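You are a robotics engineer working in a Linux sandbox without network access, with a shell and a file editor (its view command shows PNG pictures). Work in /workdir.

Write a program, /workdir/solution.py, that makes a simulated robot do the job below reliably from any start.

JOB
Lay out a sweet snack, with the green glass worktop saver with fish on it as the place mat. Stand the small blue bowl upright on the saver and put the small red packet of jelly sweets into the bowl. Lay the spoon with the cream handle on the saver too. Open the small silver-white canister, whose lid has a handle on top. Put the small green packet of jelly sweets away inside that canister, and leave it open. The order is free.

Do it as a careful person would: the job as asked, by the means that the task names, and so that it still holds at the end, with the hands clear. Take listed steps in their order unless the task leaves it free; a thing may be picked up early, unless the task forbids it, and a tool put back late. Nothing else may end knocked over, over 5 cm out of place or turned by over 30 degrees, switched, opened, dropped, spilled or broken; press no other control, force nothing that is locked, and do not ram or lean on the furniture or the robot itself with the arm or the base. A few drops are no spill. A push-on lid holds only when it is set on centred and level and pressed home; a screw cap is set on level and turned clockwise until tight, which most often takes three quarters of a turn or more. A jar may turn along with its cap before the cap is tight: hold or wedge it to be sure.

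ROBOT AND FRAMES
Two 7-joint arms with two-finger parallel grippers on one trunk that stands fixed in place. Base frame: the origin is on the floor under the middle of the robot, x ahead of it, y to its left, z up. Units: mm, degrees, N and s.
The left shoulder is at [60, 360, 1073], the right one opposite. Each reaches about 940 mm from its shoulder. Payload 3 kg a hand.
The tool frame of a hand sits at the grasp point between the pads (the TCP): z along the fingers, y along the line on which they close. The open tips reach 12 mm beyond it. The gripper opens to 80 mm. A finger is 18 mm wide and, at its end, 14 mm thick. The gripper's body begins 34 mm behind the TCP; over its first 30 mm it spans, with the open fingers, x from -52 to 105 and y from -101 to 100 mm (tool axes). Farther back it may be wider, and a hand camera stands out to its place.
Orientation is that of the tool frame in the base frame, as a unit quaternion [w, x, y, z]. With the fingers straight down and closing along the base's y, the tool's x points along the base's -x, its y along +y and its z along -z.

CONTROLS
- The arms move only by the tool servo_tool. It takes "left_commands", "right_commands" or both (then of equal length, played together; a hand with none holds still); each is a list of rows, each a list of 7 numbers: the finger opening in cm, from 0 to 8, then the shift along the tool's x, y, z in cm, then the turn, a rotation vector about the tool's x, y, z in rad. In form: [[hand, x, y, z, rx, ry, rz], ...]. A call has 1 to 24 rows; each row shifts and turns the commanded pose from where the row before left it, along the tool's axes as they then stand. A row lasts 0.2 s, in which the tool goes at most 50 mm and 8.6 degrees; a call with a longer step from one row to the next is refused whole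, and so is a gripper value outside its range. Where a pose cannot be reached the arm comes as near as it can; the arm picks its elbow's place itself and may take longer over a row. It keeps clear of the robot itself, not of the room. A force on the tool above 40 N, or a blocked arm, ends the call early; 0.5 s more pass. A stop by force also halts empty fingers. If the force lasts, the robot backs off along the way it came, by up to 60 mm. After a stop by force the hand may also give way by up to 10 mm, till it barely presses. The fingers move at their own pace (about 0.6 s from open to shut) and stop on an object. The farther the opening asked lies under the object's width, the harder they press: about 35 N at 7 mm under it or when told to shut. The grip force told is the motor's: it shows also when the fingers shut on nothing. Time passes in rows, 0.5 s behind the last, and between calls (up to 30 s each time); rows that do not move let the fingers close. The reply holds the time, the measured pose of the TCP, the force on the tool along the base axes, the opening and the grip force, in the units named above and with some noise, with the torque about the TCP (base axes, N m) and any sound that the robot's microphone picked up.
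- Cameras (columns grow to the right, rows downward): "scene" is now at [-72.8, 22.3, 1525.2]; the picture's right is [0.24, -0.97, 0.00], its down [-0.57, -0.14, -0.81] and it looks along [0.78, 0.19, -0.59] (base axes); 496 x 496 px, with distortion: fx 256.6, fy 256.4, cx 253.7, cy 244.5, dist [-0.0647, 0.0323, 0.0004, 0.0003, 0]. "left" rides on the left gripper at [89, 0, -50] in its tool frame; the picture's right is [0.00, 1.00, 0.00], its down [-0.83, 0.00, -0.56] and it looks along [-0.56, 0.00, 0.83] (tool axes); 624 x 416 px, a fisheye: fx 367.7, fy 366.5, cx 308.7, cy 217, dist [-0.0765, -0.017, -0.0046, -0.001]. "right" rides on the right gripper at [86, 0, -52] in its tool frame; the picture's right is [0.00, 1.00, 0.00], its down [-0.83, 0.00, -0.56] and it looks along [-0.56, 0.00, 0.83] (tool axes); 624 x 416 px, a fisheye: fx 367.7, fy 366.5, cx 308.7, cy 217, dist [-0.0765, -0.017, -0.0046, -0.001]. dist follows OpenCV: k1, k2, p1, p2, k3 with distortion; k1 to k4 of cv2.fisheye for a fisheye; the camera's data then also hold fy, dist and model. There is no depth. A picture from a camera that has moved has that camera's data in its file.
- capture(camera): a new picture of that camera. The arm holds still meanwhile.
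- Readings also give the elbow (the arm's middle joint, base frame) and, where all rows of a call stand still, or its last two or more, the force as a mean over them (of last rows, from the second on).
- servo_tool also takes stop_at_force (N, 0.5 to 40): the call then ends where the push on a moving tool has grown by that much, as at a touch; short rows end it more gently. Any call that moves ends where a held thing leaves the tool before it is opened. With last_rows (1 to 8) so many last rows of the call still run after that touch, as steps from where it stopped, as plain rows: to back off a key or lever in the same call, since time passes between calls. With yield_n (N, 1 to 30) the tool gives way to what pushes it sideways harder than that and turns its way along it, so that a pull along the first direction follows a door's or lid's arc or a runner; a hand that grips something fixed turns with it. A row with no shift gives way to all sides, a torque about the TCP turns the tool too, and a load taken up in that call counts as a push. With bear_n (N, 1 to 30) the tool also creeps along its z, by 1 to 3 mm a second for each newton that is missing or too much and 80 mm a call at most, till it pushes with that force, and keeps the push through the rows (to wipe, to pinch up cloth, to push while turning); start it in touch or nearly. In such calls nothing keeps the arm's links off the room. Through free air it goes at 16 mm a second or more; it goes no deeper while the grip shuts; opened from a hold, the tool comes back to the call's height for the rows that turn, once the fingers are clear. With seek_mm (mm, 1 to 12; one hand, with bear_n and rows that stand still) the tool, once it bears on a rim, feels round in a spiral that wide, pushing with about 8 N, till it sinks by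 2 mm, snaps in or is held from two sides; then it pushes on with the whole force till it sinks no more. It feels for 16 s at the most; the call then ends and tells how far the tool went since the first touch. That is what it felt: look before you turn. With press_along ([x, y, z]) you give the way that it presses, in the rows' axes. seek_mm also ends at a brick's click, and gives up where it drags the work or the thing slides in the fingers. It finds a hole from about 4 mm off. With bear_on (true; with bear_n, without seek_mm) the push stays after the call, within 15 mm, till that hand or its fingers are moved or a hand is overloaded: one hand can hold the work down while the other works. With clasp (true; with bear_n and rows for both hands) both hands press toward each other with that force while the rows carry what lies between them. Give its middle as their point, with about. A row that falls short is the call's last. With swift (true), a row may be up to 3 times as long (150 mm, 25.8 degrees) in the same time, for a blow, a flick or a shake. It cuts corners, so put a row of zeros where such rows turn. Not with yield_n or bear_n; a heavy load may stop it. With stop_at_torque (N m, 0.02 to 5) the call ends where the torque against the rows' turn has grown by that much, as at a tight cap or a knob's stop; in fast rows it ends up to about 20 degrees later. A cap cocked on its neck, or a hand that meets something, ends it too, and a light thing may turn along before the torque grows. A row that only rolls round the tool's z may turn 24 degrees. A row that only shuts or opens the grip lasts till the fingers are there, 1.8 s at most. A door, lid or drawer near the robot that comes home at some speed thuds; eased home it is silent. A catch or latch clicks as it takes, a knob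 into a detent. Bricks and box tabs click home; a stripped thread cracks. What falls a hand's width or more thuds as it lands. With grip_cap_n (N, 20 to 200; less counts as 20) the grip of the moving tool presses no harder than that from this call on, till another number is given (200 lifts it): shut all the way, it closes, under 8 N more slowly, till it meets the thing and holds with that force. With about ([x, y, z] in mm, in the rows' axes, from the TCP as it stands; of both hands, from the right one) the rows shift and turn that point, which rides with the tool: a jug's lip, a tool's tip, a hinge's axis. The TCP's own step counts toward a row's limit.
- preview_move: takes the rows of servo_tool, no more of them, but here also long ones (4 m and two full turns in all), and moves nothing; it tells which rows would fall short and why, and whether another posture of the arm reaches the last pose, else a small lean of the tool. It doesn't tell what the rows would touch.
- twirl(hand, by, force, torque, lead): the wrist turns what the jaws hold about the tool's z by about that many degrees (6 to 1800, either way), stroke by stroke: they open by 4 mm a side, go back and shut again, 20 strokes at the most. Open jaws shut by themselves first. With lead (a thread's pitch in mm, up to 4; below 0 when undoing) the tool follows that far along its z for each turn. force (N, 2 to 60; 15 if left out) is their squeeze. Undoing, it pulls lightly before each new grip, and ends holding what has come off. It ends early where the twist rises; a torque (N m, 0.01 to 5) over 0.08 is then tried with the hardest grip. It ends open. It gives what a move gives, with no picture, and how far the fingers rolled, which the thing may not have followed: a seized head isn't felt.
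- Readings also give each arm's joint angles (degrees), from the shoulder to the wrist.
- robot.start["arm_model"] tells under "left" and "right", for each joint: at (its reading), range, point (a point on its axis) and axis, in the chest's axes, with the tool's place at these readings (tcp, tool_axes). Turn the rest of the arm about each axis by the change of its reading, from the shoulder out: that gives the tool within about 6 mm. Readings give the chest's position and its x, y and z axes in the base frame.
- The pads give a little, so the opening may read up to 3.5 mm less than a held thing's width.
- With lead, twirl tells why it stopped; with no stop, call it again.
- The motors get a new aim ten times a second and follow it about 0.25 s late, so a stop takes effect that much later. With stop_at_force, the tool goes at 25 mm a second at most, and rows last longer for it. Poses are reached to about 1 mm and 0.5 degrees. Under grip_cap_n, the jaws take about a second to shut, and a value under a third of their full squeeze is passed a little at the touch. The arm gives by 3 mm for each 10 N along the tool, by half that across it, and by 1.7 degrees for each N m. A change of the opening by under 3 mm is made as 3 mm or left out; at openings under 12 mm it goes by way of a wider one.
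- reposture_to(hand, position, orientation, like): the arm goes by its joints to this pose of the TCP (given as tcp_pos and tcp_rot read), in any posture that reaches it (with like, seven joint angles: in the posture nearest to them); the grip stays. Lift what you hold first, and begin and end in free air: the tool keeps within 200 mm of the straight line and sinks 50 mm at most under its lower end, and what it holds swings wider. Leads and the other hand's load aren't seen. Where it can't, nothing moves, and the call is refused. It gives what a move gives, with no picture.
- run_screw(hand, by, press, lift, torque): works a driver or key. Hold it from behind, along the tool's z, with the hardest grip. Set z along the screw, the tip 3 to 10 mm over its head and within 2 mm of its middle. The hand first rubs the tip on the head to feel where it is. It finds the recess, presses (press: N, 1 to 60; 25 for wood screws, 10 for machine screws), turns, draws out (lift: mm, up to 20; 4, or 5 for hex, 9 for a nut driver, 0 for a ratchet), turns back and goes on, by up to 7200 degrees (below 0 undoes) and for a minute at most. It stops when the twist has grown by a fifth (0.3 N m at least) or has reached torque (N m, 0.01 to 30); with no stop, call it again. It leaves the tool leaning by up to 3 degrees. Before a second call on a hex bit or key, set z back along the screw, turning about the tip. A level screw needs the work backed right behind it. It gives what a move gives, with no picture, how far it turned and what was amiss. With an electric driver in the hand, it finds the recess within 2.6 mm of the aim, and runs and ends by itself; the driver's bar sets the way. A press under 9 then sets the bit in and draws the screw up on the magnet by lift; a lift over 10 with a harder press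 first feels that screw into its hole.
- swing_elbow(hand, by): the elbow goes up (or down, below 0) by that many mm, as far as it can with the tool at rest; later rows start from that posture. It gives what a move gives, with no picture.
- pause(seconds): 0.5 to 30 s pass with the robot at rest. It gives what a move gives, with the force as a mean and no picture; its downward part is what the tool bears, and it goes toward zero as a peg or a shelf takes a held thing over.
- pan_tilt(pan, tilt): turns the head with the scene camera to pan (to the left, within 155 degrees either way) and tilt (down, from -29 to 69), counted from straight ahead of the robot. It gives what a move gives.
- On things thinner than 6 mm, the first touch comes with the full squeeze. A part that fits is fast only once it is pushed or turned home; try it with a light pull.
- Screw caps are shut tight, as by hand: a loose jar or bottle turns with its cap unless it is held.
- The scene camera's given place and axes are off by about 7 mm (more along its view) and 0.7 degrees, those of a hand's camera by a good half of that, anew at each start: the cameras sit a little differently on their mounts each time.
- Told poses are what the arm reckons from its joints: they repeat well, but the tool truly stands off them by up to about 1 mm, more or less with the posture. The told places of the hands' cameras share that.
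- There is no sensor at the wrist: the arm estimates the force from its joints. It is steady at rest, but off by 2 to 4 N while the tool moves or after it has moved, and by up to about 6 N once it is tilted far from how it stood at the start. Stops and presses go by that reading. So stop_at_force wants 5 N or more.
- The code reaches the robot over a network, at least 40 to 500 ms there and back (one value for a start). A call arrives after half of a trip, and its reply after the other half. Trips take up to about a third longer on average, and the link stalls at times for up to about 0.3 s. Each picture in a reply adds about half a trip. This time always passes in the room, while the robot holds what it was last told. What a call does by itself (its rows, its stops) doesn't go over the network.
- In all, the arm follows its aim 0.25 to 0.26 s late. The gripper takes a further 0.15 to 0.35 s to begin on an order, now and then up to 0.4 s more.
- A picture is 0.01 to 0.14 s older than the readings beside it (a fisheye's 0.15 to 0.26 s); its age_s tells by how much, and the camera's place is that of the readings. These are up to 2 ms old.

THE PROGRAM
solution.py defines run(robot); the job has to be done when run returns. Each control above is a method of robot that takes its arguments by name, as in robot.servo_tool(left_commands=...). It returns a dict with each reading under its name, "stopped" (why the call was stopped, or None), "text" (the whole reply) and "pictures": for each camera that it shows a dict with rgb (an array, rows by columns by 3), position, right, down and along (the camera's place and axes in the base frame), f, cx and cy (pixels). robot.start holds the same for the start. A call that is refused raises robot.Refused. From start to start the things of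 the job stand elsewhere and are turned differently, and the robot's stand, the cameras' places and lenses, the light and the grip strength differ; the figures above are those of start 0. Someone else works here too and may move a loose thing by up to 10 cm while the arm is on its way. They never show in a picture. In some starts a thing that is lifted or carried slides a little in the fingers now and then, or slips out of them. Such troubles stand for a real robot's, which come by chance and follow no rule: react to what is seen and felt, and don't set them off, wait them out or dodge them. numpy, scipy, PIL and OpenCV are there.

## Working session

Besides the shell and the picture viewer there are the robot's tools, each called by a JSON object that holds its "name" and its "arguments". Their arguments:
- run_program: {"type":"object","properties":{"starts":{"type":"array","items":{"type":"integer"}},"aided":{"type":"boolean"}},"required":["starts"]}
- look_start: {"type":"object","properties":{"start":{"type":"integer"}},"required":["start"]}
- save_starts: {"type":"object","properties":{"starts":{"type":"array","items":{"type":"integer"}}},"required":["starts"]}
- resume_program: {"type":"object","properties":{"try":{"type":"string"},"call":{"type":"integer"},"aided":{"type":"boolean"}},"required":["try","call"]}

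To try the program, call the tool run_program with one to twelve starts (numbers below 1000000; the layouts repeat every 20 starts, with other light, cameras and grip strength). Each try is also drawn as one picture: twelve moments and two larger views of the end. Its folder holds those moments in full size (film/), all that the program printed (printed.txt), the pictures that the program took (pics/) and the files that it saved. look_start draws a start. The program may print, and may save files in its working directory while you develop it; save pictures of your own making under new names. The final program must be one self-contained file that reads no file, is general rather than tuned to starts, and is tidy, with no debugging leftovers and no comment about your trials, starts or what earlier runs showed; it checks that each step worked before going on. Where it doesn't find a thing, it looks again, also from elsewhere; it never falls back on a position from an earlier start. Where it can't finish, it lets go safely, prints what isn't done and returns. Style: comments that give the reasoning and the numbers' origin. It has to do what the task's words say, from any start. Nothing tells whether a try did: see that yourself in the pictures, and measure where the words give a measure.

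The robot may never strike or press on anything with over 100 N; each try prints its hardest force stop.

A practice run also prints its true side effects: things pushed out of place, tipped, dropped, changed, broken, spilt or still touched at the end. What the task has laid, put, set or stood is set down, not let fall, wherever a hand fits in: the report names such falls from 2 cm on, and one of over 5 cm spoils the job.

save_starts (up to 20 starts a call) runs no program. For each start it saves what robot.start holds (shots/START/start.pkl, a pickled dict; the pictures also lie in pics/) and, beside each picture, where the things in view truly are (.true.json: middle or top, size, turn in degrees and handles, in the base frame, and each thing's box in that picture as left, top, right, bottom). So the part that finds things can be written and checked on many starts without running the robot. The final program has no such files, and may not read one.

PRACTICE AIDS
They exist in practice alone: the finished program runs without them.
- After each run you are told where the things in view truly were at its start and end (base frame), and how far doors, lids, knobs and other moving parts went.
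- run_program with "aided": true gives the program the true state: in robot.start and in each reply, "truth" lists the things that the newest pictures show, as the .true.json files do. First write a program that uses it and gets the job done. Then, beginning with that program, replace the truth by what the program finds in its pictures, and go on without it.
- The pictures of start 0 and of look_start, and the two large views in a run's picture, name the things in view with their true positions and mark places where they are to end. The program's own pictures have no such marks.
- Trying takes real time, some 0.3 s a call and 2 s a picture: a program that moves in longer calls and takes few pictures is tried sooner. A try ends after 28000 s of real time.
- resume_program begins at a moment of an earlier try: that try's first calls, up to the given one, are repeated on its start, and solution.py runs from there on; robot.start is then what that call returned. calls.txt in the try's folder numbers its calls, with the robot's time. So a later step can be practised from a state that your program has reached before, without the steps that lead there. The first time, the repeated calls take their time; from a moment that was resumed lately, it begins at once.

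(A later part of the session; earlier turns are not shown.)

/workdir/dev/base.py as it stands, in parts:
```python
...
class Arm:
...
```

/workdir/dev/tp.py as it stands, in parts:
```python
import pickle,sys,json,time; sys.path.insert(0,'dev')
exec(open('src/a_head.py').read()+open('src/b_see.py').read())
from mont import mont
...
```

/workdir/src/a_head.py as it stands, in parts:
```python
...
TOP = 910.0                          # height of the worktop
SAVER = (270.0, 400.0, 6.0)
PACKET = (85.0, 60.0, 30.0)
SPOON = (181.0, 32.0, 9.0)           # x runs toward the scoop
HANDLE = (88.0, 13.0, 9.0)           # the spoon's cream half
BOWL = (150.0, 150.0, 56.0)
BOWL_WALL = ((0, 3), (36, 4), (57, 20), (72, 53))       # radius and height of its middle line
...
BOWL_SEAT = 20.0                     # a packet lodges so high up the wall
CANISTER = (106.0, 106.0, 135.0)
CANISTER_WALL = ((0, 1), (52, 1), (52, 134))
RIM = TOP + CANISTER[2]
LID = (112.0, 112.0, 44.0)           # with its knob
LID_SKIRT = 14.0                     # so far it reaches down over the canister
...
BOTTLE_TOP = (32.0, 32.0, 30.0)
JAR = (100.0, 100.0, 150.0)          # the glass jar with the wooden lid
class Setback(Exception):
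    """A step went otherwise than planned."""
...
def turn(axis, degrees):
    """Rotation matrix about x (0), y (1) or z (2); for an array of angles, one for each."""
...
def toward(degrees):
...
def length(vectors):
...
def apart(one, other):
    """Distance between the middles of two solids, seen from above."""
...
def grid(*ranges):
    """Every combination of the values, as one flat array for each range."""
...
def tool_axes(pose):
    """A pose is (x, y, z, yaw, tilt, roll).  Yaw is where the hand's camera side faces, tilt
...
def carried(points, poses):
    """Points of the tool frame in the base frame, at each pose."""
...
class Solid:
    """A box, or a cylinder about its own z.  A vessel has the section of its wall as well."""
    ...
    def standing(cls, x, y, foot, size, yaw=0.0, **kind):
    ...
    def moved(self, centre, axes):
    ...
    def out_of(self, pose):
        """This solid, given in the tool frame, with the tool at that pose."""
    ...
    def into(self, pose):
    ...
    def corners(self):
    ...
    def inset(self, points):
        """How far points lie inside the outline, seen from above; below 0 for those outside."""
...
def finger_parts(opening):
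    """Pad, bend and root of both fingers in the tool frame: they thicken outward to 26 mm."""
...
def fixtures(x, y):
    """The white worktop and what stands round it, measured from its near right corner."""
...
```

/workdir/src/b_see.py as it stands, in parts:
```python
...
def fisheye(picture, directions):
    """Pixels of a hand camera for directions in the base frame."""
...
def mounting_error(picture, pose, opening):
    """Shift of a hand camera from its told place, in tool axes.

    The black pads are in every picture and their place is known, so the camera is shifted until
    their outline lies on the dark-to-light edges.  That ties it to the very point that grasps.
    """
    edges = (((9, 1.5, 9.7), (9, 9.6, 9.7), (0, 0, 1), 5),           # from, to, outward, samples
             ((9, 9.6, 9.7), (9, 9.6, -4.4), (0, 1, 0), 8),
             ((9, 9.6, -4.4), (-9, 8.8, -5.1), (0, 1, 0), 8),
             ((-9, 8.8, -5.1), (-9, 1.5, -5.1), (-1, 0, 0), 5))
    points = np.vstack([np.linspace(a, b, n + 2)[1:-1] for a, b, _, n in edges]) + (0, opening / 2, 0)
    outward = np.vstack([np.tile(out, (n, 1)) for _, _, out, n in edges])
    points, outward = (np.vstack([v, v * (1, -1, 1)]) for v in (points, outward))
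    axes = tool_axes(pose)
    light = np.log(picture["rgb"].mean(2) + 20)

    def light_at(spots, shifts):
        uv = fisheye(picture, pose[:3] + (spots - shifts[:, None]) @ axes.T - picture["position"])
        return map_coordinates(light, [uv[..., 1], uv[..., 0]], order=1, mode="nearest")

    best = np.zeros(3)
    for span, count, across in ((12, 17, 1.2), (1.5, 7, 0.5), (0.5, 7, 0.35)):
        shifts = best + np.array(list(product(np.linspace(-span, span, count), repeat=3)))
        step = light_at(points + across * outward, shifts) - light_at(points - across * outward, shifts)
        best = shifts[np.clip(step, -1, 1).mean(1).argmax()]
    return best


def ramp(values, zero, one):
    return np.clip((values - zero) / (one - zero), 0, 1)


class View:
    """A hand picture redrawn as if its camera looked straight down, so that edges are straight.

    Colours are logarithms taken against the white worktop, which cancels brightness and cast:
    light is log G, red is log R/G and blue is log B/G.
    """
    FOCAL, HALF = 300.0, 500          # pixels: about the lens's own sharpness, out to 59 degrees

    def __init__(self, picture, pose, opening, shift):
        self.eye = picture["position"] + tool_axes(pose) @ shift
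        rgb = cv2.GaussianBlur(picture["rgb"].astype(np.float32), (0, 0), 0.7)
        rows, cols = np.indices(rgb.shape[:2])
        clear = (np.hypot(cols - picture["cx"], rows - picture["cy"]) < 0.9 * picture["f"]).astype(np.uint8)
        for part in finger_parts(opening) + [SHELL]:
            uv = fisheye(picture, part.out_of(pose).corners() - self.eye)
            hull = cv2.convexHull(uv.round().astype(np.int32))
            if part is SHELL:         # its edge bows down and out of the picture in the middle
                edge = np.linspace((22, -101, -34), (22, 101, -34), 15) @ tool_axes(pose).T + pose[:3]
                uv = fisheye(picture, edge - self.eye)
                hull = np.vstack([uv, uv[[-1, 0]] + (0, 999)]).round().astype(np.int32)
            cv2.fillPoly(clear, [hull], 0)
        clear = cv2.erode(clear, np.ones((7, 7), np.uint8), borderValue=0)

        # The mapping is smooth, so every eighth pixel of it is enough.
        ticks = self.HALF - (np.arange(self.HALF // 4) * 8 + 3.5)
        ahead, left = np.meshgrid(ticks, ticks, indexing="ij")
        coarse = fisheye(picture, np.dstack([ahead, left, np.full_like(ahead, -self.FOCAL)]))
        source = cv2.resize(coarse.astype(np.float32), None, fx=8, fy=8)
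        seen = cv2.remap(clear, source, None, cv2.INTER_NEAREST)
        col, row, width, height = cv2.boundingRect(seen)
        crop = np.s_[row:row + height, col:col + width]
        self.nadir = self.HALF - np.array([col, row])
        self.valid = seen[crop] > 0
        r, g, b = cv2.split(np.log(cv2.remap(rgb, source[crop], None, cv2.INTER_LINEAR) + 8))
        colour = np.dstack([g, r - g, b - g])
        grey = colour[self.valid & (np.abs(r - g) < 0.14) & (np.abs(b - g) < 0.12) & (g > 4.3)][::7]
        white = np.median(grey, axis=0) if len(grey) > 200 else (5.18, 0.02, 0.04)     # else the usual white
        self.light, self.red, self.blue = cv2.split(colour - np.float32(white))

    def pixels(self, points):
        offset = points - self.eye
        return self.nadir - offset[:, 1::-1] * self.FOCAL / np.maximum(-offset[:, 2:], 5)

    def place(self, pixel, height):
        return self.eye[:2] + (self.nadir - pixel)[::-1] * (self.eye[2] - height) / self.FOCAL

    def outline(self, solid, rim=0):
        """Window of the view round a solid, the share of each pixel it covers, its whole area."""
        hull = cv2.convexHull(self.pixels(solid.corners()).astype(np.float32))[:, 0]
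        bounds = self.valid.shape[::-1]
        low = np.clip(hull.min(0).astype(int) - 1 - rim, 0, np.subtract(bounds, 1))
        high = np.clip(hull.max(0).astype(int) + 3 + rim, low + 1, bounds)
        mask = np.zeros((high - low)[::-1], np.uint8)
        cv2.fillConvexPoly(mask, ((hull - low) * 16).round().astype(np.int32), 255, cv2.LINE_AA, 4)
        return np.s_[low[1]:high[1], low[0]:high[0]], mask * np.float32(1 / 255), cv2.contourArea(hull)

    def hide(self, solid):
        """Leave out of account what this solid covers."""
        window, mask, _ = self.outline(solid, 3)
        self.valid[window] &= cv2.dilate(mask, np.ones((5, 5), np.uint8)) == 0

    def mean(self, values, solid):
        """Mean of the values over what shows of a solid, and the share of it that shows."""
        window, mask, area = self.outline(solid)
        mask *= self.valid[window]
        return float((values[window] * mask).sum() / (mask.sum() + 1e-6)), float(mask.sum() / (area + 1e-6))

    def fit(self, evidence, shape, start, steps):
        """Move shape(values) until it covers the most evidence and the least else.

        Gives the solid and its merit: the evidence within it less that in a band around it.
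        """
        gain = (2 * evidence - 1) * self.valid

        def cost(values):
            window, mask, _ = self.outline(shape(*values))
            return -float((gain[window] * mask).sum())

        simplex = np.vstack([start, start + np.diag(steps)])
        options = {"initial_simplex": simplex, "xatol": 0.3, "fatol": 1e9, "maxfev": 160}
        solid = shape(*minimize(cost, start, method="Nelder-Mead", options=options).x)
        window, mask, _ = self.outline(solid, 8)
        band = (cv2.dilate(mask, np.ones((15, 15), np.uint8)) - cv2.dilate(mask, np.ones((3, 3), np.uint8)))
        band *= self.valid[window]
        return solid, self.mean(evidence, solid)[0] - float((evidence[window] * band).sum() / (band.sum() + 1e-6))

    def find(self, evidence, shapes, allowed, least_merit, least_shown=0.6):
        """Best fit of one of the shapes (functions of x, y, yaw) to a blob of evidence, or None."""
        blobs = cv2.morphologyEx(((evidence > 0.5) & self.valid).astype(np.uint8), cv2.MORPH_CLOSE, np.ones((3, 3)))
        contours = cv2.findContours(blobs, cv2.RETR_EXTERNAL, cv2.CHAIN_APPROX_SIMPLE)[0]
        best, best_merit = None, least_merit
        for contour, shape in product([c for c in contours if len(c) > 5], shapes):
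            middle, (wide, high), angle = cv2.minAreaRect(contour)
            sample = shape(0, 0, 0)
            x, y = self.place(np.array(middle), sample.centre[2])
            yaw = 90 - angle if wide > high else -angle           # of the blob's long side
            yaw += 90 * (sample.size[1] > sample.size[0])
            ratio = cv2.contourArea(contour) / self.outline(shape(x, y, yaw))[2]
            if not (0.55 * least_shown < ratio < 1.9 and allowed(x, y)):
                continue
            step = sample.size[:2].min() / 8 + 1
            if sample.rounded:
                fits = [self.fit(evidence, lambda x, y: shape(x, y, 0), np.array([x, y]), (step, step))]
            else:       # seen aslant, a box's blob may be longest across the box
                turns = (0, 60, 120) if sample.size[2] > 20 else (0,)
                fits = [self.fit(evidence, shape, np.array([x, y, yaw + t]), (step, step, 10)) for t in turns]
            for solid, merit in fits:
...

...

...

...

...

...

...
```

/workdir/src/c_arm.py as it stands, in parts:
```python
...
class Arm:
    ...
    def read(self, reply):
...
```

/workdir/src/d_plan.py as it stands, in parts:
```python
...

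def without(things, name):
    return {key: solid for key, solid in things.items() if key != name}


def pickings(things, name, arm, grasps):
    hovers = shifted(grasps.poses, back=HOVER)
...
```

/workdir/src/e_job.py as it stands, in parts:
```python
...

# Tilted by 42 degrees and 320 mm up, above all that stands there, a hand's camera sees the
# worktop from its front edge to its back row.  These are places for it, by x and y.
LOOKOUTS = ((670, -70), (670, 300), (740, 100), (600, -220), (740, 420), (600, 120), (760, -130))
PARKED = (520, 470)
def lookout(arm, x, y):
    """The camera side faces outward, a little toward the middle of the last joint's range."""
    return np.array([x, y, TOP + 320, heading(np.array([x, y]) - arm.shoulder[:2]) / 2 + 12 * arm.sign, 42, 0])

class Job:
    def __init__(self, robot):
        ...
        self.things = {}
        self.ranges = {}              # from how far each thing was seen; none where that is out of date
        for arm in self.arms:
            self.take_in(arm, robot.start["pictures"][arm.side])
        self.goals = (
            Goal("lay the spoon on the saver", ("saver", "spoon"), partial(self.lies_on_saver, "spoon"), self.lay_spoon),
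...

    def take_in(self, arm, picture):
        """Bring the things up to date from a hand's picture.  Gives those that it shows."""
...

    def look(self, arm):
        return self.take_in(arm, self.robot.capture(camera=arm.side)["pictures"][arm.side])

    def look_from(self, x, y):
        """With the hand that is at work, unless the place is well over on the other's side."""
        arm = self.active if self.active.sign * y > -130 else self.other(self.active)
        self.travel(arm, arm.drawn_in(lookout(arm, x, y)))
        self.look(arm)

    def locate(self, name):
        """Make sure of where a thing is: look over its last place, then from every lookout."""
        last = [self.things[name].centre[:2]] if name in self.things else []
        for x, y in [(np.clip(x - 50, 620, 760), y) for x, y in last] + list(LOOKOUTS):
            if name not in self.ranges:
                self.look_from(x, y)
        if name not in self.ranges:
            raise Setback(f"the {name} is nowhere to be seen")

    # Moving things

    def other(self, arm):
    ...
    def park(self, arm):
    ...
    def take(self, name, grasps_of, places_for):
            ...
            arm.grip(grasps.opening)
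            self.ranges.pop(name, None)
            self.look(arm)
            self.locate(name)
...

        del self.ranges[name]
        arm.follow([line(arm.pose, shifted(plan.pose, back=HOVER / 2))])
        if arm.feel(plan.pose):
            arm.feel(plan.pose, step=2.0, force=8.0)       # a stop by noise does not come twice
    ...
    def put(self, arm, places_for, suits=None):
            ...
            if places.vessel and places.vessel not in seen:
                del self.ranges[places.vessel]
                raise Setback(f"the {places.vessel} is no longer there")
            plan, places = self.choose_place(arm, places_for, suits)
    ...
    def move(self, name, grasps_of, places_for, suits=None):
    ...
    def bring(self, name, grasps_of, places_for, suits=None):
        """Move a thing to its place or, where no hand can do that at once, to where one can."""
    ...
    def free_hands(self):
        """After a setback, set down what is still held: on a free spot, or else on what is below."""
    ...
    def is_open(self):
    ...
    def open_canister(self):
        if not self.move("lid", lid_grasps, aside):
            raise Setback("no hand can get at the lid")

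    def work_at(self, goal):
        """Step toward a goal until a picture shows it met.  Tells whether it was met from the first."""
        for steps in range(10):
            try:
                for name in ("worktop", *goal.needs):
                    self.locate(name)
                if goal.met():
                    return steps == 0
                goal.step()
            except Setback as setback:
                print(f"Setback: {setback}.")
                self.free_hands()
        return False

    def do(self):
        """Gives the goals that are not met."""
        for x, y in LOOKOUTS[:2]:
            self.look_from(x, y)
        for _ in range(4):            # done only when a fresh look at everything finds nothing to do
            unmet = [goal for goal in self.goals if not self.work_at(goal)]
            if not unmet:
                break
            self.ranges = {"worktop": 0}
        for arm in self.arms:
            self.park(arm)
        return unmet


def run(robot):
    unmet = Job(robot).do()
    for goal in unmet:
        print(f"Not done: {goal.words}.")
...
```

```bash
cd /workdir && python3 - <<'E'
s=open('old/b_see.py').read()
head=s[:s.index('def ramp(')]
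body='''class View:
    """A hand picture with its fisheye undone, so that straight edges are straight.

    Colours are logarithms taken against the white worktop, which cancels brightness and cast:
    light is log G, red is log R/G and blue is log B/G.
    """
    FOCAL, MIDDLE = 300.0, np.array([400, 300])       # pixels: holds the whole picture

    def __init__(self, picture, pose, opening, shift):
        self.eye = picture["position"] + tool_axes(pose) @ shift
        self.axes = np.array([picture["right"], picture["down"], picture["along"]]).T
        rgb = cv2.GaussianBlur(picture["rgb"].astype(np.float32), (0, 0), 0.7)
        rows, cols = np.indices(rgb.shape[:2])
        clear = (np.hypot(cols - picture["cx"], rows - picture["cy"]) < 0.9 * picture["f"]).astype(np.uint8)
        for part in finger_parts(opening):
            uv = fisheye(picture, carried(part.corners(), pose) - self.eye)
            cv2.fillPoly(clear, [cv2.convexHull(uv.round().astype(np.int32))], 0)
        uv = fisheye(picture, carried(np.linspace((22, -101, -34), (22, 101, -34), 15), pose) - self.eye)
        cv2.fillPoly(clear, [np.vstack([uv, uv[[-1, 0]] + (0, 999)]).round().astype(np.int32)], 0)     # the shell
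        clear = cv2.erode(clear, np.ones((7, 7), np.uint8), borderValue=0)

        # The mapping is smooth, so every fourth pixel of it is enough.
        coarse = np.dstack(np.meshgrid(*(np.arange(half // 2) * 4 + 1.5 for half in self.MIDDLE)))
        source = cv2.resize(fisheye(picture, self.rays(coarse)).astype(np.float32), None, fx=4, fy=4)
        self.valid = cv2.remap(clear, source, None, cv2.INTER_NEAREST) > 0
        self.covered = np.zeros_like(self.valid)      # where a known thing may hide what is behind it
        r, g, b = cv2.split(np.log(cv2.remap(rgb, source, None, cv2.INTER_LINEAR) + 8))
        colour = np.dstack([g, r - g, b - g])
        grey = colour[self.valid & (np.abs(r - g) < 0.14) & (np.abs(b - g) < 0.12) & (g > 4.3)][::7]
        white = np.median(grey, axis=0) if len(grey) > 200 else (5.18, 0.02, 0.04)     # else the usual white
        self.light, self.red, self.blue = cv2.split(colour - np.float32(white))

    def rays(self, pixels):
        flat = (pixels - self.MIDDLE) / self.FOCAL
        return np.concatenate([flat, np.ones_like(flat[..., :1])], -1) @ self.axes.T

    def pixels(self, points):
        local = (points - self.eye) @ self.axes
        return self.MIDDLE + self.FOCAL * local[..., :2] / np.maximum(local[..., 2:], 5)

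    def places(self, pixels, height):
        """Where the rays of these pixels come down to that height."""
        rays = self.rays(pixels)
        return self.eye[:2] + rays[..., :2] * (self.eye[2] - height) / np.maximum(-rays[..., 2:], 0.01)

    def outline(self, solid, rim=0):
        """Window of the view round a solid, the share of each pixel it covers, its whole area."""
        hull = cv2.convexHull(self.pixels(solid.corners()).astype(np.float32))[:, 0]
        low = np.clip(hull.min(0).astype(int) - 1 - rim, 0, 2 * self.MIDDLE - 1)
        high = np.clip(hull.max(0).astype(int) + 3 + rim, low + 1, 2 * self.MIDDLE)
        mask = np.zeros((high - low)[::-1], np.uint8)
        cv2.fillConvexPoly(mask, ((hull - low) * 16).round().astype(np.int32), 255, cv2.LINE_AA, 4)
        return np.s_[low[1]:high[1], low[0]:high[0]], mask * np.float32(1 / 255), cv2.contourArea(hull)

    def footprint(self, solid):
        """The pixels that a solid takes up, and three more all round."""
        out = np.zeros_like(self.valid)
        if (solid.centre - self.eye) @ self.axes[:, 2] > 0:
            window, mask, _ = self.outline(solid, 3)
            out[window] = cv2.dilate(mask, np.ones((7, 7), np.uint8)) > 0
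        return out

    def hide(self, solid):
        self.valid &= ~self.footprint(solid)

    def cover(self, solid):
        self.covered |= self.footprint(solid)

    def mean(self, values, solid, counted=None):
        """Mean of the values over what shows of a solid, and the share of it that shows."""
        window, mask, area = self.outline(solid)
        mask *= (self.valid if counted is None else counted)[window]
        return float((values[window] * mask).sum() / (mask.sum() + 1e-6)), float(mask.sum() / (area + 1e-6))

    def blobs(self, evidence):
        """Outlines of the blobs of evidence, and the evidence with print and glints in them filled."""
        marked = cv2.morphologyEx(((evidence > 0.5) & self.valid).astype(np.uint8), cv2.MORPH_CLOSE, np.ones((5, 5)))
        contours = [c for c in cv2.findContours(marked, cv2.RETR_EXTERNAL, cv2.CHAIN_APPROX_SIMPLE)[0]
                    if cv2.contourArea(c) > 40]
        filled = cv2.drawContours(np.zeros_like(marked), contours, -1, 1, cv2.FILLED)
        return contours, np.maximum(evidence, cv2.erode(filled, np.ones((3, 3))))

    def fit(self, evidence, shape, start, steps):
        """Move shape(*values) until it covers the most evidence and the least else.

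        Gives the solid, its merit (the evidence within it less that in a band round it) and the
        share of it that shows.
        """
        counted = self.valid & (~self.covered | (evidence > 0.5))
        gain = (2 * evidence - 1) * counted

        def cost(values):
            window, mask, _ = self.outline(shape(*values))
            return -float((gain[window] * mask).sum())

        simplex = np.vstack([start, start + np.diag(steps)])
        options = {"initial_simplex": simplex, "xatol": 0.3, "fatol": 1e9, "maxfev": 160}
        solid = shape(*minimize(cost, start, method="Nelder-Mead", options=options).x)
        window, mask, _ = self.outline(solid, 8)
        band = (cv2.dilate(mask, np.ones((15, 15))) - cv2.dilate(mask, np.ones((3, 3)))) * counted[window]
        inside, shown = self.mean(evidence, solid, counted)
        return solid, inside - float((evidence[window] * band).sum() / (band.sum() + 1e-6)), shown

    def find(self, evidence, shapes, allowed, least_merit, least_shown):
        """Best fit of one of the shapes (functions of x, y, yaw) to a blob of evidence, or None.

        A shape must beat those before it in the list by a little.
        """
        contours, evidence = self.blobs(evidence)
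        best, best_merit = None, least_merit
        for contour, (rank, shape) in product(contours, enumerate(shapes)):
            sample = shape(*self.places(contour[:, 0].mean(0), TOP), 0)
            flat = self.places(contour[:, 0], sample.centre[2]).astype(np.float32)
            (x, y), (wide, high), yaw = cv2.minAreaRect(flat)
            yaw += 90 * ((wide > high) != (sample.size[0] > sample.size[1]))
            ratio = cv2.contourArea(contour) / (self.outline(shape(x, y, yaw))[2] + 1e-6)
            if not (0.55 * least_shown < ratio < 1.9 and allowed(x, y)):
                continue
            step = sample.size[:2].min() / 8 + 1
            if sample.rounded:
                fits = [self.fit(evidence, lambda x, y: shape(x, y, 0), np.array([x, y]), (step, step))]
            else:       # seen aslant, a tall box's blob may be longest across the box
                turns = (0, 60, 120) if sample.size[2] > 20 else (0,)
                fits = [self.fit(evidence, shape, np.array([x, y, yaw + t]), (step, step, 10)) for t in turns]
            for solid, merit, shown in fits:
                if merit - 0.02 * rank > best_merit and shown >= least_shown:
                    best, best_merit = solid, merit - 0.02 * rank
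        return best

    # Each limit below lies about midway between a thing's colour and that of what lies around it.

    def reddish(self):
        return ramp(self.red, 0.6, 1.1)

    def greenish(self):
        """The packet's leaf green: the saver's green has far more blue in it."""
        return ramp(self.red, -0.2, -0.45) * ramp(self.blue, -0.36, -0.56)

    def sea_green(self):
        return ramp(self.red, -0.08, -0.2) * ramp(self.blue, -0.62, -0.48) * ramp(self.light, -1.8, -1.4)

    def bluish(self):
        """The bowl's inside, which is nearly black at the bottom."""
        return np.maximum(ramp(self.blue - self.red, 0.3, 0.6) * ramp(self.blue, 0.12, 0.3),
                          ramp(self.light, -1.3, -1.7) * ramp(self.blue - self.red, -0.1, 0.1))

    def wooden(self):
        return (ramp(self.red - self.blue, 0.3, 0.6) * ramp(self.red, 0.1, 0.2) * ramp(self.red, 0.9, 0.7)
                * ramp(self.blue, -0.15, -0.3))

    def cream(self):
        """Yellowish without being brown or green, and no darker than the surroundings."""
        around = cv2.medianBlur(np.clip(self.light * 60 + 180, 0, 255).astype(np.uint8), 45) / np.float32(60) - 3
        return (ramp(-self.blue - self.red, 0.03, 0.09) * ramp(self.blue, -0.04, -0.1)
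                * ramp(self.red, -0.14, -0.04) * ramp(self.light - around, -0.12, 0.04))

    def dark(self):
        return ramp(self.light, -0.4, -0.8)


def find_corner(view):
    """Near right corner of the white worktop: white inside, the floor before it, beige beside it."""
    xs, ys = np.arange(400, 900, 2.0), np.arange(-520, 100, 2.0)
    uv = view.pixels(np.column_stack(grid(xs, ys, [TOP]))).reshape(len(xs), len(ys), 2).astype(np.float32)
    white = ramp(np.abs(view.red - view.blue), 0.24, 0.12) * ramp(view.light, -0.9, -0.6)
    total = cv2.integral(cv2.remap((2 * white - 1) * view.valid, uv, None, cv2.INTER_NEAREST))
    i, j = np.ogrid[20:len(xs) - 100, 20:len(ys) - 100]

    def mean(i0, i1, j0, j1):
        area = (i1 - i0) * (j1 - j0)
        return (total[i + i1, j + j1] - total[i + i0, j + j1] - total[i + i1, j + j0] + total[i + i0, j + j0]) / area

    front = mean(0, 15, 0, 100) - mean(-15, 0, 0, 100)
    seam = mean(0, 100, 0, 15) - mean(0, 100, -15, 0)
    row, col = np.unravel_index((front + seam).argmax(), front.shape)
    if min(front[row, col], seam[row, col]) < 0.9:        # of 2 for a flawless edge
        return None
    return xs[row + 20] - 1, ys[col + 20] - 1


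def find_spoon(view, handle):
    """The cream handle gives the line; the steel, darker than any ground here, gives the way."""
    steel = ramp(view.light, -0.15, -0.6) * ramp(view.red, -0.15, -0.05) * ramp(view.red, 0.7, 0.5)
    options = []
    for yaw in (handle.yaw, handle.yaw + 180):
        centre = handle.centre + (SPOON[0] - HANDLE[0]) / 2 * toward(yaw)
        neck, scoop = (view.mean(steel, Solid(centre + at * toward(yaw), size, turn(2, yaw)))[0]
                       for at, size in ((18, (36, 5, 1)), (66, (30, 18, 1))))
        options.append((neck + scoop / 2, Solid(centre, SPOON, turn(2, yaw))))
    merit, spoon = max(options, key=lambda option: option[0])
    return spoon if merit > 0.3 else None


PACKETS = {"red packet": View.reddish, "green packet": View.greenish}
LIES = (PACKET, (PACKET[0], PACKET[2], PACKET[1]), (PACKET[1], PACKET[2], PACKET[0]))     # flat, on edge, on end


def in_hand(view, arm):
    """The load as it now sits between the pads, where it can slide two ways and swivel."""
    if arm.holding not in PACKETS:
        return arm.load

    def slid(x, z, pitch):
        return arm.load.moved(arm.load.centre + (x, 0, z), turn(1, pitch) @ arm.load.axes).out_of(arm.pose)

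    solid, merit, _ = view.fit(view.blobs(PACKETS[arm.holding](view))[1], slid, np.zeros(3), (4, 4, 6))
    return solid.into(arm.pose) if merit > 0.6 else arm.load


def sightings(view, known, held):
    """The things that a view shows well, by name.  What is known helps to tell them apart."""
    found = {}
    things = ChainMap(found, without(known, held))
    return found
'''
open('src/b_see.py','w').write(head.replace("pose[:3] + (spots - shifts[:, None]) @ axes.T","carried(spots - shifts[:, None], pose)").replace("    axes = tool_axes(pose)\n","")+body)

p='src/e_job.py'; s=open(p).read()
s=s.replace('''# Tilted by 42 degrees and 320 mm up, above all that stands there, a hand's camera sees the
# worktop from its front edge to its back row.  These are places for it, by x and y.
LOOKOUTS = ((670, -70), (670, 300), (740, 100), (600, -220), (740, 420), (600, 120), (760, -130))''','''# Tilted by 42 degrees and 370 mm up, above all that stands there, a hand's camera sees the
# worktop from its front edge to its back row.  These are places for it, by x and y.
LOOKOUTS = ((630, -90), (660, 280), (700, 60), (580, -230), (690, 430), (570, 140), (700, -140))''').replace('TOP + 320','TOP + 370')
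s=s.replace('''        self.ranges = {}              # from how far each thing was seen; none where that is out of date
        for arm in self.arms:
            self.take_in(arm, robot.start["pictures"][arm.side])
''','''        self.ranges = {}              # from how far each thing's place was measured
        self.fresh = set()            # things seen since there was last a reason to doubt their place
''')
a=s.index('    def take_in('); b=s.index('    def look_from(')
s=s[:a]+'''    def look(self, arm):
        """Bring the things up to date from a new picture.  Gives those that it shows."""
        picture = self.robot.capture(camera=arm.side)["pictures"][arm.side]
        view = View(picture, arm.pose, arm.width, arm.camera_shift)
        if arm.holding:
            arm.load = in_hand(view, arm)
            view.hide(arm.load.out_of(arm.pose))
        found = sightings(view, self.things, arm.holding)
        for name, solid in found.items():
            distance = length(solid.centre - view.eye)
            # A view from farther off is less exact, by about 2 % of its range, so it only tells of moves.
            if distance < 1.2 * self.ranges.get(name, np.inf) or apart(solid, self.things[name]) > 6 + distance / 50:
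                self.things[name], self.ranges[name] = solid, distance
        if "canister" in found and "lid" not in found and not self.is_open():
            del self.things["lid"]    # the mouth shows, so the lid is elsewhere
            self.ranges.pop("lid", None)
        self.fresh.update(found)
        return found

'''+s[b:]
s=s.replace('''np.clip(x - 50, 620, 760)''','''np.clip(x - 50, 600, 700)''')
s=s.replace('''            if name not in self.ranges:
                self.look_from(x, y)
        if name not in self.ranges:''','''            if name not in self.fresh:
                self.look_from(x, y)
        if name not in self.fresh:''')
s=s.replace('''            self.ranges.pop(name, None)
            self.look(arm)''','''            self.fresh.discard(name)
            self.look(arm)''')
s=s.replace('''        del self.ranges[name]
''','''        del self.ranges[name]
        self.fresh.discard(name)
''')
s=s.replace('''                del self.ranges[places.vessel]
''','''                self.fresh.discard(places.vessel)
''')
s=s.replace('''        if not self.move("lid", lid_grasps, aside):
            raise Setback("no hand can get at the lid")
''','''        try:
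            self.bring("lid", lid_grasps, aside)
        finally:
            self.fresh.discard("canister")
''')
a=s.index('    def work_at('); b=s.index('def run(')
s=s[:a]+'''    def work_at(self, goal):
        """Step toward a goal until a picture shows it met, or until it has failed too often."""
        for _ in range(10):
            try:
                for name in ("worktop", *goal.needs):
                    self.locate(name)
                if goal.met():
                    return True
                self.steps += 1
                goal.step()
            except Setback as setback:
                print(f"Setback: {setback}.")
                self.free_hands()
        return False

    def do(self):
        """Gives the goals that are not met."""
        for x, y in LOOKOUTS[:2]:
            self.look_from(x, y)
        for _ in range(4):            # done only when a fresh look at everything finds nothing to do
            self.steps = 0
            unmet = [goal for goal in self.goals if not self.work_at(goal)]
            if not self.steps:
                break
            self.fresh &= {"worktop"}
        for arm in self.arms:
            self.park(arm)
        return unmet


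'''+s[b:]
s=s.replace('''        self.goals = (''','''        self.steps = 0
        self.goals = (''')
open(p,'w').write(s)
E
python3 dev/tp.py 2>&1 | head -3
cat > dev/truthlib.py <<'E'
# dev only: turn the simulator's truth into the program's things
def true_things(truth, colours, prev=None):
    """colours: dict name->xy of last known packet places, to tell the two packets apart"""
    out={}
    pk=[t for t in truth if t['name']=='jelly packet']
    for t in truth:
        if 'size' not in t: continue
        x,y,z=t['centre']; f,top=t['foot_top_z']; n=t['name']
        if n=='cereal bowl': out['bowl']=Solid.standing(x,y,f,BOWL,rounded=True,wall=BOWL_WALL)
        elif n=='glass worktop saver': out['saver']=Solid.standing(x,y,f,SAVER,t['yaw'])
        elif n=='dessert spoon': out['spoon']=Solid.standing(x,y,f,SPOON,t['yaw'])
        elif n=='canister': out['canister']=Solid.standing(x,y,f,CANISTER,rounded=True,wall=CANISTER_WALL)
        elif n=='lid' and abs(t['size'][0]-112)<2: out['lid']=Solid.standing(x,y,f,LID,rounded=True)
        elif n=='bottle top': out['bottle top']=Solid.standing(x,y,f,BOTTLE_TOP,rounded=True)
    return out,pk
E
python3 - <<'E'
import json,glob
names={}
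for f in glob.glob('/workdir/shots/*/pics/*.true.json'):
    for t in json.load(open(f))['things']:
        names.setdefault((t['name'],tuple(t.get('size',()))),[]).append(t)
for k,v in names.items(): print(k,len(v),v[0])
E
```

```text
Traceback (most recent call last):
  File "/workdir/dev/tp.py", line 24, in <module>
    pk=[boxes(z,TOP) for z in (PACKET,(85,30,60),(60,30,85))]
('cereal bowl', (150.0, 143.0, 56.0)) 120 {'name': 'cereal bowl', 'centre': [905.0, 390.0, 938.0], 'size': [150.0, 143.0, 56.0], 'yaw': 0.0, 'tilt': 0, 'foot_top_z': [910.0, 966.0], 'box': [225, 255, 256, 276]}
('glass worktop saver', (270.0, 400.0, 6.0)) 120 {'name': 'glass worktop saver', 'centre': [690.0, 385.0, 913.0], 'size': [270.0, 400.0, 6.0], 'yaw': 0.0, 'tilt': 0, 'foot_top_z': [910.0, 916.0], 'box': [164, 273, 278, 330]}
('jelly packet', (85.0, 60.0, 30.0)) 240 {'name': 'jelly packet', 'centre': [747.0, 79.0, 925.0], 'size': [85.0, 60.0, 30.0], 'yaw': 42.0, 'tilt': 0, 'foot_top_z': [910.0, 940.0], 'box': [289, 289, 313, 310]}
('dessert spoon', (181.0, 32.0, 9.0)) 120 {'name': 'dessert spoon', 'centre': [599.0, 95.0, 914.0], 'size': [181.0, 32.0, 9.0], 'yaw': 90.0, 'tilt': 0, 'foot_top_z': [910.0, 919.0], 'box': [266, 318, 317, 333]}
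('canister', (106.0, 106.0, 135.0)) 120 {'name': 'canister', 'centre': [924.0, -101.0, 977.0], 'size': [106.0, 106.0, 135.0], 'yaw': 45.0, 'tilt': 0, 'foot_top_z': [910.0, 1045.0], 'box': [333, 261, 362, 291]}
('medicine bottle cap', (40.0, 40.0, 36.0)) 45 {'name': 'medicine bottle cap', 'centre': [833.0, -366.0, 1068.0], 'size': [40.0, 40.0, 36.0], 'yaw': -50.0, 'tilt': 0, 'foot_top_z': [1050.0, 1086.0], 'box': [387, 225, 401, 240]}
('wipes pack', ()) 75 {'name': 'wipes pack', 'centre': [725.0, -405.0, 994.0], 'corners': [[666.0, -365.0, 994.0], [659.0, -431.0, 994.0], [784.0, -445.0, 994.0], [791.0, -379.0, 994.0]], 'top_z': 1010.0, 'box': [394, 254, 425, 283]}
('lid', (112.0, 112.0, 44.0)) 66 {'name': 'lid', 'centre': [883.0, -6.0, 1053.0], 'size': [112.0, 112.0, 44.0], 'yaw': 117.0, 'tilt': 0, 'foot_top_z': [1031.0, 1075.0], 'handles': [[883.0, -6.0, 1070.0]], 'box': [282, 218, 309, 235]}
('kettle lid', ()) 18 {'name': 'kettle lid', 'centre': [650.0, 742.0, 1135.0], 'handles': [[652.0, 759.0, 1158.0]], 'moves': 'turns', 'axis': [0.98, -0.17, 0.0], 'pivot': [639.0, 680.0, 1135.0], 'now': -0.0, 'shut_open': [0.0, 82.0], 'box': [71, 211, 100, 229]}
('kitchen scale tare button', ()) 30 {'name': 'kitchen scale tare button', 'centre': [632.0, -402.0, 938.0], 'moves': 'slides', 'axis': [0.0, 0.0, -1.0], 'now': -0.0, 'shut_open': [0.0, 3.0]}
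('bottle top', (32.0, 32.0, 30.0)) 24 {'name': 'bottle top', 'centre': [811.0, 165.0, 931.0], 'size': [32.0, 32.0, 30.0], 'yaw': 0.0, 'tilt': 0, 'foot_top_z': [916.0, 946.0], 'box': [249, 234, 257, 244]}
('kitchen scale', (230.0, 150.0, 39.0)) 27 {'name': 'kitchen scale', 'centre': [720.0, -357.0, 929.0], 'size': [230.0, 150.0, 39.0], 'yaw': 0.0, 'tilt': 0, 'foot_top_z': [910.0, 949.0], 'box': [350, 244, 402, 290]}
('lid', (100.0, 100.0, 25.0)) 3 {'name': 'lid', 'centre': [985.0, 133.0, 1047.0], 'size': [100.0, 100.0, 25.0], 'yaw': 0.0, 'tilt': 0, 'foot_top_z': [1034.0, 1060.0], 'box': [219, 202, 239, 214]}
('medicine bottle', (68.0, 68.0, 173.0)) 18 {'name': 'medicine bottle', 'centre': [833.0, -316.0, 996.0], 'size': [68.0, 68.0, 173.0], 'yaw': -50.0, 'tilt': 0, 'foot_top_z': [910.0, 1083.0], 'box': [327, 250, 345, 278]}
('sun lotion bottle', (50.0, 35.0, 165.0)) 9 {'name': 'sun lotion bottle', 'centre': [883.0, -390.0, 992.0], 'size': [50.0, 35.0, 165.0], 'yaw': 20.0, 'tilt': 0, 'foot_top_z': [910.0, 1075.0], 'box': [383, 222, 391, 240]}
('wooden platter', (270.0, 270.0, 22.0)) 3 {'name': 'wooden platter', 'centre': [1045.0, -355.0, 1245.0], 'size': [270.0, 270.0, 22.0], 'yaw': 0.0, 'tilt': 0, 'foot_top_z': [1234.0, 1256.0], 'box': [351, 169, 376, 185]}
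('bread crock lid', (304.0, 304.0, 22.0)) 3 {'name': 'bread crock lid', 'centre': [1045.0, -355.0, 1223.0], 'size': [304.0, 304.0, 22.0], 'yaw': 0.0, 'tilt': 0, 'foot_top_z': [1212.0, 1234.0], 'box': [347, 175, 410, 197]}
```

```bash
cd /workdir && python3 - <<'E'
p='src/b_see.py'; s=open(p).read()
a=s.index('def sightings(')
s=s[:a]+'''def sightings(view, known, held):
    """The things that a view shows well, by name.  What is known helps to tell them apart."""
    found = {}
    things = ChainMap(found, without(known, held))

    def over(name, x, y, beyond=0.0):
        return name in things and things[name].inset(np.array([x, y, TOP])) > -beyond

    def on_worktop(x, y):
        return over("worktop", x, y, 25)

    def ground(x, y):
        return TOP + SAVER[2] * over("saver", x, y)

    def bed(x, y):
        return things["bowl"].foot + BOWL_SEAT if over("bowl", x, y, -35) else ground(x, y)

    def box(size, floor=ground):
        return lambda x, y, yaw: Solid.standing(x, y, floor(x, y), size, yaw)

    def disc(diameter, height, floor=lambda x, y: TOP, thickness=1):
        size = (diameter, diameter, thickness)
        return lambda x, y, yaw: Solid.standing(x, y, floor(x, y) + height - thickness, size, rounded=True)

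    def drum(at, foot, size, wall=None):
        return Solid.standing(*at.centre[:2], foot, size, rounded=True, wall=wall)

    if "worktop" not in known:
        corner = find_corner(view)
        if corner is None:
            return found
        found.update(fixtures(*corner))
    for name in ("canister", "lid", "jar", "bowl"):
        if name in things:
            view.cover(things[name])

    if saver := view.find(view.sea_green(), [box(SAVER, lambda x, y: TOP)], on_worktop, 0.6, 0.7):
        found["saver"] = saver
    if held != "bowl" and (rim := view.find(view.bluish(), [disc(147, BOWL[2], ground)], on_worktop, 0.6, 0.4)):
        found["bowl"] = drum(rim, rim.top - BOWL[2], BOWL, BOWL_WALL)
    for name in PACKETS:
        shapes = [box(lie, bed) for lie in LIES]
        if held != name and (packet := view.find(PACKETS[name](view), shapes, on_worktop, 0.7, 0.6)):
            found[name] = packet
    if held != "spoon" and (handle := view.find(view.cream(), [box(HANDLE)], on_worktop, 0.5, 0.75)):
        if spoon := find_spoon(view, handle):
            found["spoon"] = spoon

    for name in ("bowl", "spoon", *PACKETS):      # they could pass for the smaller or darker things below
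        if name in things and not (name in PACKETS and over("canister", *things[name].centre[:2])):
            view.hide(things[name])
    if top := view.find(view.reddish(), [disc(BOTTLE_TOP[0], 30, ground, 30)], on_worktop, 0.7, 0.9):
        found["bottle top"] = top
    wooden = view.wooden()
    if cover := view.find(wooden, [disc(JAR[0], JAR[2], thickness=20)], on_worktop, 0.6, 0.6):
        found["jar"] = drum(cover, TOP, JAR)
    shut = CANISTER[2] - LID_SKIRT + LID[2]
    knobs = [disc(21, shut - 3, thickness=6), disc(21, LID[2] - 3, ground, 6)]
    if held != "lid" and (knob := view.find(wooden, knobs, on_worktop, 0.55, 0.9)):
        found["lid"] = drum(knob, knob.top + 3 - LID[2], LID)
        if knob.top > RIM:
            found["canister"] = drum(knob, TOP, CANISTER, CANISTER_WALL)
    if "canister" in known and "canister" not in found:
        near = partial(over, "canister", beyond=80)
        if mouth := view.find(view.dark(), [disc(102, CANISTER[2])], near, 0.5, 0.35):
            found["canister"] = drum(mouth, TOP, CANISTER, CANISTER_WALL)
    return found
'''
open(p,'w').write(s)
p='src/a_head.py'; s=open(p).read()
s=s.replace('''def ramp(''','''def without(things, name):
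    return {key: solid for key, solid in things.items() if key != name}


def ramp(''',1)
open(p,'w').write(s)
p='src/d_plan.py'; s=open(p).read()
s=s.replace('''def without(things, name):
    return {key: solid for key, solid in things.items() if key != name}


''','')
open(p,'w').write(s)
E
cat > dev/layouts.py <<'E'
import pickle,json,sys,glob
import numpy as np
exec(''.join(open(f).read() for f in sorted(glob.glob('/workdir/src/*.py'))))
def truth(s):
    th={}
    for k in (s%20,s%20+20):
      for c in ['scene','left','right']:
        for t in json.load(open(f'/workdir/shots/{k}/pics/000_{c}.true.json'))['things']:
            th[(t['name'],tuple(t['centre']))]=t
    return list(th.values())
class Stub:
    def __init__(s,d): s.start=d
if __name__=='__main__':
    from collections import Counter
    out={}
    for s in range(20):
        cs=[]; cols={}
        for k in (s,s+20):
            d=pickle.load(open(f'/workdir/shots/{k}/start.pkl','rb'))
            for side in ('left','right'):
                a=Arm(Stub(d),side); v=View(d['pictures'][side],a.pose,80,a.camera_shift)
                c=find_corner(v)
                if c: cs.append(c)
                for t in truth(s):
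                    if t['name']=='jelly packet':
                        so=Solid.standing(*t['centre'][:2],TOP,PACKET,t['yaw'])
                        cols.setdefault(tuple(t['centre'][:2]),[]).append(v.mean(v.reddish(),so)[0]-v.mean(v.greenish(),so)[0])
        c=Counter((533 if x<558 else 583,int(round((y+272)/50))*50-272) for x,y in cs if y>-350).most_common(1)[0][0]
        red=max(cols,key=lambda k:sum(cols[k]))
        out[s]={'corner':c,'red':red}
        print(s,c,red,[(t['name'][:6],t['centre'][:2],t.get('yaw')) for t in truth(s) if t['name'] in('jelly packet','dessert spoon','canister','cereal bowl','glass worktop saver')])
    json.dump(out,open('/workdir/dev/layouts.json','w'))
E
python3 dev/layouts.py
```

```text
0 (533, -222) (652.0, 70.0) [('cereal', [870.0, 340.0], 0.0), ('glass ', [655.0, 335.0], 0.0), ('jelly ', [652.0, 70.0], 29.0), ('desser', [609.0, -31.0], -168.0), ('canist', [810.0, -55.0], -107.0), ('jelly ', [577.0, -129.0], -134.0)]
1 (533, -322) (639.0, -165.0) [('cereal', [905.0, 277.0], 0.0), ('glass ', [690.0, 272.0], 0.0), ('jelly ', [639.0, -165.0], 164.0), ('desser', [599.0, -18.0], 90.0), ('canist', [891.0, -90.0], 160.0), ('jelly ', [787.0, -274.0], 92.0)]
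2 (533, -322) (822.0, -120.0) [('cereal', [905.0, 298.0], 0.0), ('glass ', [690.0, 293.0], 0.0), ('jelly ', [822.0, -120.0], 20.0), ('desser', [562.0, -26.0], -89.0), ('canist', [826.0, -1.0], 3.0), ('jelly ', [787.0, -269.0], -66.0)]
3 (533, -272) (747.0, 79.0) [('cereal', [905.0, 390.0], 0.0), ('glass ', [690.0, 385.0], 0.0), ('jelly ', [747.0, 79.0], 42.0), ('desser', [599.0, 95.0], 90.0), ('canist', [924.0, -101.0], 45.0), ('jelly ', [638.0, -89.0], -68.0)]
4 (533, -322) (670.0, -62.0) [('cereal', [905.0, 270.0], 0.0), ('glass ', [690.0, 265.0], 0.0), ('jelly ', [670.0, -62.0], -76.0), ('desser', [599.0, -25.0], 90.0), ('canist', [796.0, -173.0], -108.0), ('jelly ', [772.0, -31.0], 163.0)]
5 (533, -322) (723.0, -314.0) [('cereal', [858.0, 240.0], 0.0), ('glass ', [643.0, 235.0], 0.0), ('jelly ', [723.0, -314.0], -128.0), ('desser', [624.0, -36.0], 176.0), ('canist', [899.0, -62.0], 48.0), ('jelly ', [710.0, -129.0], 88.0)]
6 (533, -272) (719.0, -124.0) [('cereal', [905.0, 349.0], 0.0), ('glass ', [690.0, 344.0], 0.0), ('jelly ', [719.0, -124.0], 92.0), ('desser', [599.0, 54.0], 90.0), ('canist', [726.0, 16.0], 51.0), ('jelly ', [614.0, -131.0], 178.0)]
7 (533, -272) (713.0, -47.0) [('cereal', [905.0, 253.0], 0.0), ('glass ', [690.0, 248.0], 0.0), ('jelly ', [713.0, -47.0], 93.0), ('desser', [573.0, -77.0], 79.0), ('canist', [811.0, -184.0], 115.0), ('jelly ', [688.0, -228.0], 87.0)]
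8 (583, -222) (712.0, 22.0) [('cereal', [916.0, 340.0], 0.0), ('glass ', [701.0, 335.0], 0.0), ('jelly ', [712.0, 22.0], 42.0), ('desser', [617.0, -11.0], -85.0), ('canist', [888.0, -43.0], 137.0), ('jelly ', [749.0, -113.0], 58.0)]
9 (533, -322) (789.0, -112.0) [('cereal', [905.0, 315.0], 0.0), ('glass ', [654.0, 315.0], 4.0), ('jelly ', [789.0, -112.0], 94.0), ('desser', [620.0, -85.0], -9.0), ('canist', [762.0, 39.0], -179.0), ('jelly ', [597.0, -264.0], -142.0)]
10 (533, -322) (661.0, -213.0) [('cereal', [905.0, 279.0], 0.0), ('glass ', [690.0, 274.0], 0.0), ('jelly ', [661.0, -213.0], -114.0), ('desser', [607.0, 1.0], 4.0), ('canist', [840.0, -43.0], -129.0), ('jelly ', [837.0, -167.0], 173.0)]
11 (533, -222) (717.0, -13.0) [('cereal', [905.0, 306.0], 0.0), ('glass ', [690.0, 301.0], 0.0), ('jelly ', [717.0, -13.0], -56.0), ('desser', [599.0, 11.0], 90.0), ('canist', [904.0, 41.0], 104.0), ('jelly ', [754.0, -192.0], 7.0)]Traceback (most recent call last):
  File "/workdir/dev/layouts.py", line 28, in <module>
    c=Counter((533 if x<558 else 583,int(round((y+272)/50))*50-272) for x,y in cs if y>-350).most_common(1)[0][0]
      ~~~~~~~~~~~~~~~~~~~~~~~~~~~~~~~~~~~~~~~~~~~~~~~~~~~~~~~~~~~~~~~~~~~~~~~~~~~~~~~~~~~~~~~~~~~~~~~~~~~~~^^^
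IndexError: list index out of range
```

```bash
cd /workdir && python3 - <<'E'
p='dev/layouts.py'; s=open(p).read()
s=s.replace('''        c=Counter((533 if x<558 else 583,int(round((y+272)/50))*50-272) for x,y in cs if y>-350).most_common(1)[0][0]
''','''        off={'medicine bottle cap':(300,-94),'wipes pack':(192,-133),'kettle lid':(117,1014)}
        c=[(t['centre'][0]-off[t['name']][0],t['centre'][1]-off[t['name']][1]) for t in truth(s) if t['name'] in off]
        print(c,np.round(cs).tolist()); c=c[0]
''').replace("print(s,c,red,[","print(s,c,red,s>11 and [")
open(p,'w').write(s)
E
python3 dev/layouts.py
```

```text
[] [[529.0, -225.0], [553.0, -439.0], [531.0, -221.0], [529.0, -223.0]]Traceback (most recent call last):
  File "/workdir/dev/layouts.py", line 30, in <module>
    print(c,np.round(cs).tolist()); c=c[0]
                                      ~^^^
IndexError: list index out of range
```

```bash
cd /workdir && python3 - <<'E'
p='dev/layouts.py'; s=open(p).read()
s=s.replace("c=c[0]\n","c=c[0] if c else Counter((533 if x<558 else 583,int(round((y+272)/50))*50-272) for x,y in cs if y>-350).most_common(1)[0][0]\n")
open(p,'w').write(s)
E
python3 dev/layouts.py
```

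```text
[] [[529.0, -225.0], [553.0, -439.0], [531.0, -221.0], [529.0, -223.0]]
0 (533, -222) (652.0, 70.0) False
[(533.0, -322.0)] [[533.0, -325.0], [531.0, -319.0], [527.0, -325.0]]
1 (533.0, -322.0) (639.0, -165.0) False
[(533.0, -322.0), (533.0, -322.0)] [[525.0, -321.0], [527.0, -321.0], [535.0, -323.0]]
2 (533.0, -322.0) (822.0, -120.0) False
[] [[527.0, -281.0], [529.0, -279.0], [527.0, -273.0]]
3 (533, -272) (747.0, 79.0) False
[(533.0, -322.0), (533.0, -322.0), (508.0, -317.0)] [[529.0, -325.0], [537.0, -321.0], [537.0, -323.0]]
4 (533.0, -322.0) (670.0, -62.0) False
[] [[531.0, -325.0], [529.0, -323.0]]
5 (533, -322) (723.0, -314.0) False
[(533.0, -272.0), (533.0, -272.0), (533.0, -272.0), (508.0, -267.0)] [[529.0, -275.0], [537.0, -265.0], [535.0, -271.0]]
6 (533.0, -272.0) (719.0, -124.0) False
[(533.0, -272.0), (533.0, -272.0), (508.0, -267.0)] [[539.0, -271.0], [533.0, -267.0]]
7 (533.0, -272.0) (713.0, -47.0) False
[(583.0, -222.0), (583.0, -222.0), (558.0, -217.0)] [[581.0, -223.0], [585.0, -225.0], [579.0, -225.0], [577.0, -287.0]]
8 (583.0, -222.0) (712.0, 22.0) False
[] [[529.0, -317.0], [529.0, -317.0], [529.0, -319.0]]
9 (533, -322) (789.0, -112.0) False
[(533.0, -322.0)] [[529.0, -321.0], [535.0, -337.0], [533.0, -321.0]]
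10 (533.0, -322.0) (661.0, -213.0) False
[(533.0, -222.0), (533.0, -222.0), (508.0, -217.0)] [[537.0, -223.0], [535.0, -223.0], [527.0, -227.0], [529.0, -223.0]]
11 (533.0, -222.0) (717.0, -13.0) False
[(533.0, -222.0), (533.0, -222.0), (508.0, -217.0)] [[551.0, -439.0], [553.0, -443.0]]
12 (533.0, -222.0) (630.0, -202.0) [('cereal', [905.0, 292.0], 0.0), ('glass ', [690.0, 287.0], 0.0), ('jelly ', [630.0, -202.0], -131.0), ('desser', [620.0, -46.0], 153.0), ('canist', [814.0, -60.0], -7.0), ('jelly ', [814.0, -184.0], 115.0)]
[(533.0, -272.0), (533.0, -272.0), (508.0, -267.0), (533.0, -272.0)] [[527.0, -267.0], [529.0, -273.0]]
13 (533.0, -272.0) (745.0, 55.0) [('cereal', [905.0, 389.0], 0.0), ('glass ', [690.0, 384.0], 0.0), ('jelly ', [745.0, 55.0], -106.0), ('desser', [613.0, 1.0], -112.0), ('canist', [883.0, -6.0], 117.0), ('jelly ', [596.0, -236.0], 5.0)]
[(533.0, -222.0), (533.0, -222.0), (508.0, -217.0)] [[529.0, -219.0], [531.0, -219.0]]
14 (533.0, -222.0) (850.0, -107.0) [('cereal', [905.0, 309.0], 0.0), ('glass ', [690.0, 304.0], 0.0), ('jelly ', [850.0, -107.0], -166.0), ('desser', [582.0, -47.0], 95.0), ('canist', [804.0, 6.0], 4.0), ('jelly ', [720.0, -123.0], -144.0)]
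[(533.0, -222.0), (533.0, -222.0), (508.0, -217.0)] [[529.0, -227.0], [537.0, -223.0], [537.0, -225.0], [529.0, -221.0]]
15 (533.0, -222.0) (782.0, -78.0) [('cereal', [905.0, 397.0], 0.0), ('glass ', [644.0, 423.0], 2.0), ('jelly ', [782.0, -78.0], -102.0), ('desser', [599.0, 102.0], 90.0), ('canist', [871.0, 71.0], -90.0), ('jelly ', [783.0, -192.0], -143.0)]
[(583.0, -322.0)] [[571.0, -313.0], [563.0, -325.0], [571.0, -323.0]]
16 (583.0, -322.0) (741.0, -284.0) [('cereal', [955.0, 317.0], 0.0), ('glass ', [740.0, 312.0], 0.0), ('jelly ', [741.0, -284.0], 168.0), ('desser', [717.0, 4.0], -118.0), ('canist', [809.0, -166.0], 93.0), ('jelly ', [628.0, -171.0], -147.0)]
[(533.0, -272.0)] [[533.0, -265.0], [527.0, -271.0], [531.0, -269.0], [527.0, -267.0]]
17 (533.0, -272.0) (625.0, -265.0) [('cereal', [858.0, 290.0], 0.0), ('glass ', [643.0, 285.0], 0.0), ('jelly ', [625.0, -265.0], 43.0), ('desser', [553.0, -5.0], 90.0), ('canist', [763.0, -77.0], -176.0), ('jelly ', [761.0, -205.0], -16.0)]
[(533.0, -272.0), (533.0, -272.0), (508.0, -267.0)] [[531.0, -263.0], [527.0, -269.0], [533.0, -271.0], [537.0, -271.0]]
18 (533.0, -272.0) (743.0, 25.0) [('cereal', [905.0, 332.0], 0.0), ('glass ', [690.0, 327.0], 0.0), ('jelly ', [743.0, 25.0], -94.0), ('desser', [599.0, 37.0], 90.0), ('canist', [850.0, -28.0], -9.0), ('jelly ', [634.0, -180.0], 23.0)]
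[(533.0, -272.0), (533.0, -272.0)] [[533.0, -269.0], [531.0, -269.0]]
19 (533.0, -272.0) (601.0, -235.0) [('cereal', [905.0, 335.0], 0.0), ('glass ', [690.0, 330.0], 0.0), ('jelly ', [601.0, -235.0], -114.0), ('desser', [633.0, 96.0], 4.0), ('canist', [855.0, 14.0], 162.0), ('jelly ', [768.0, -114.0], 33.0)]
```

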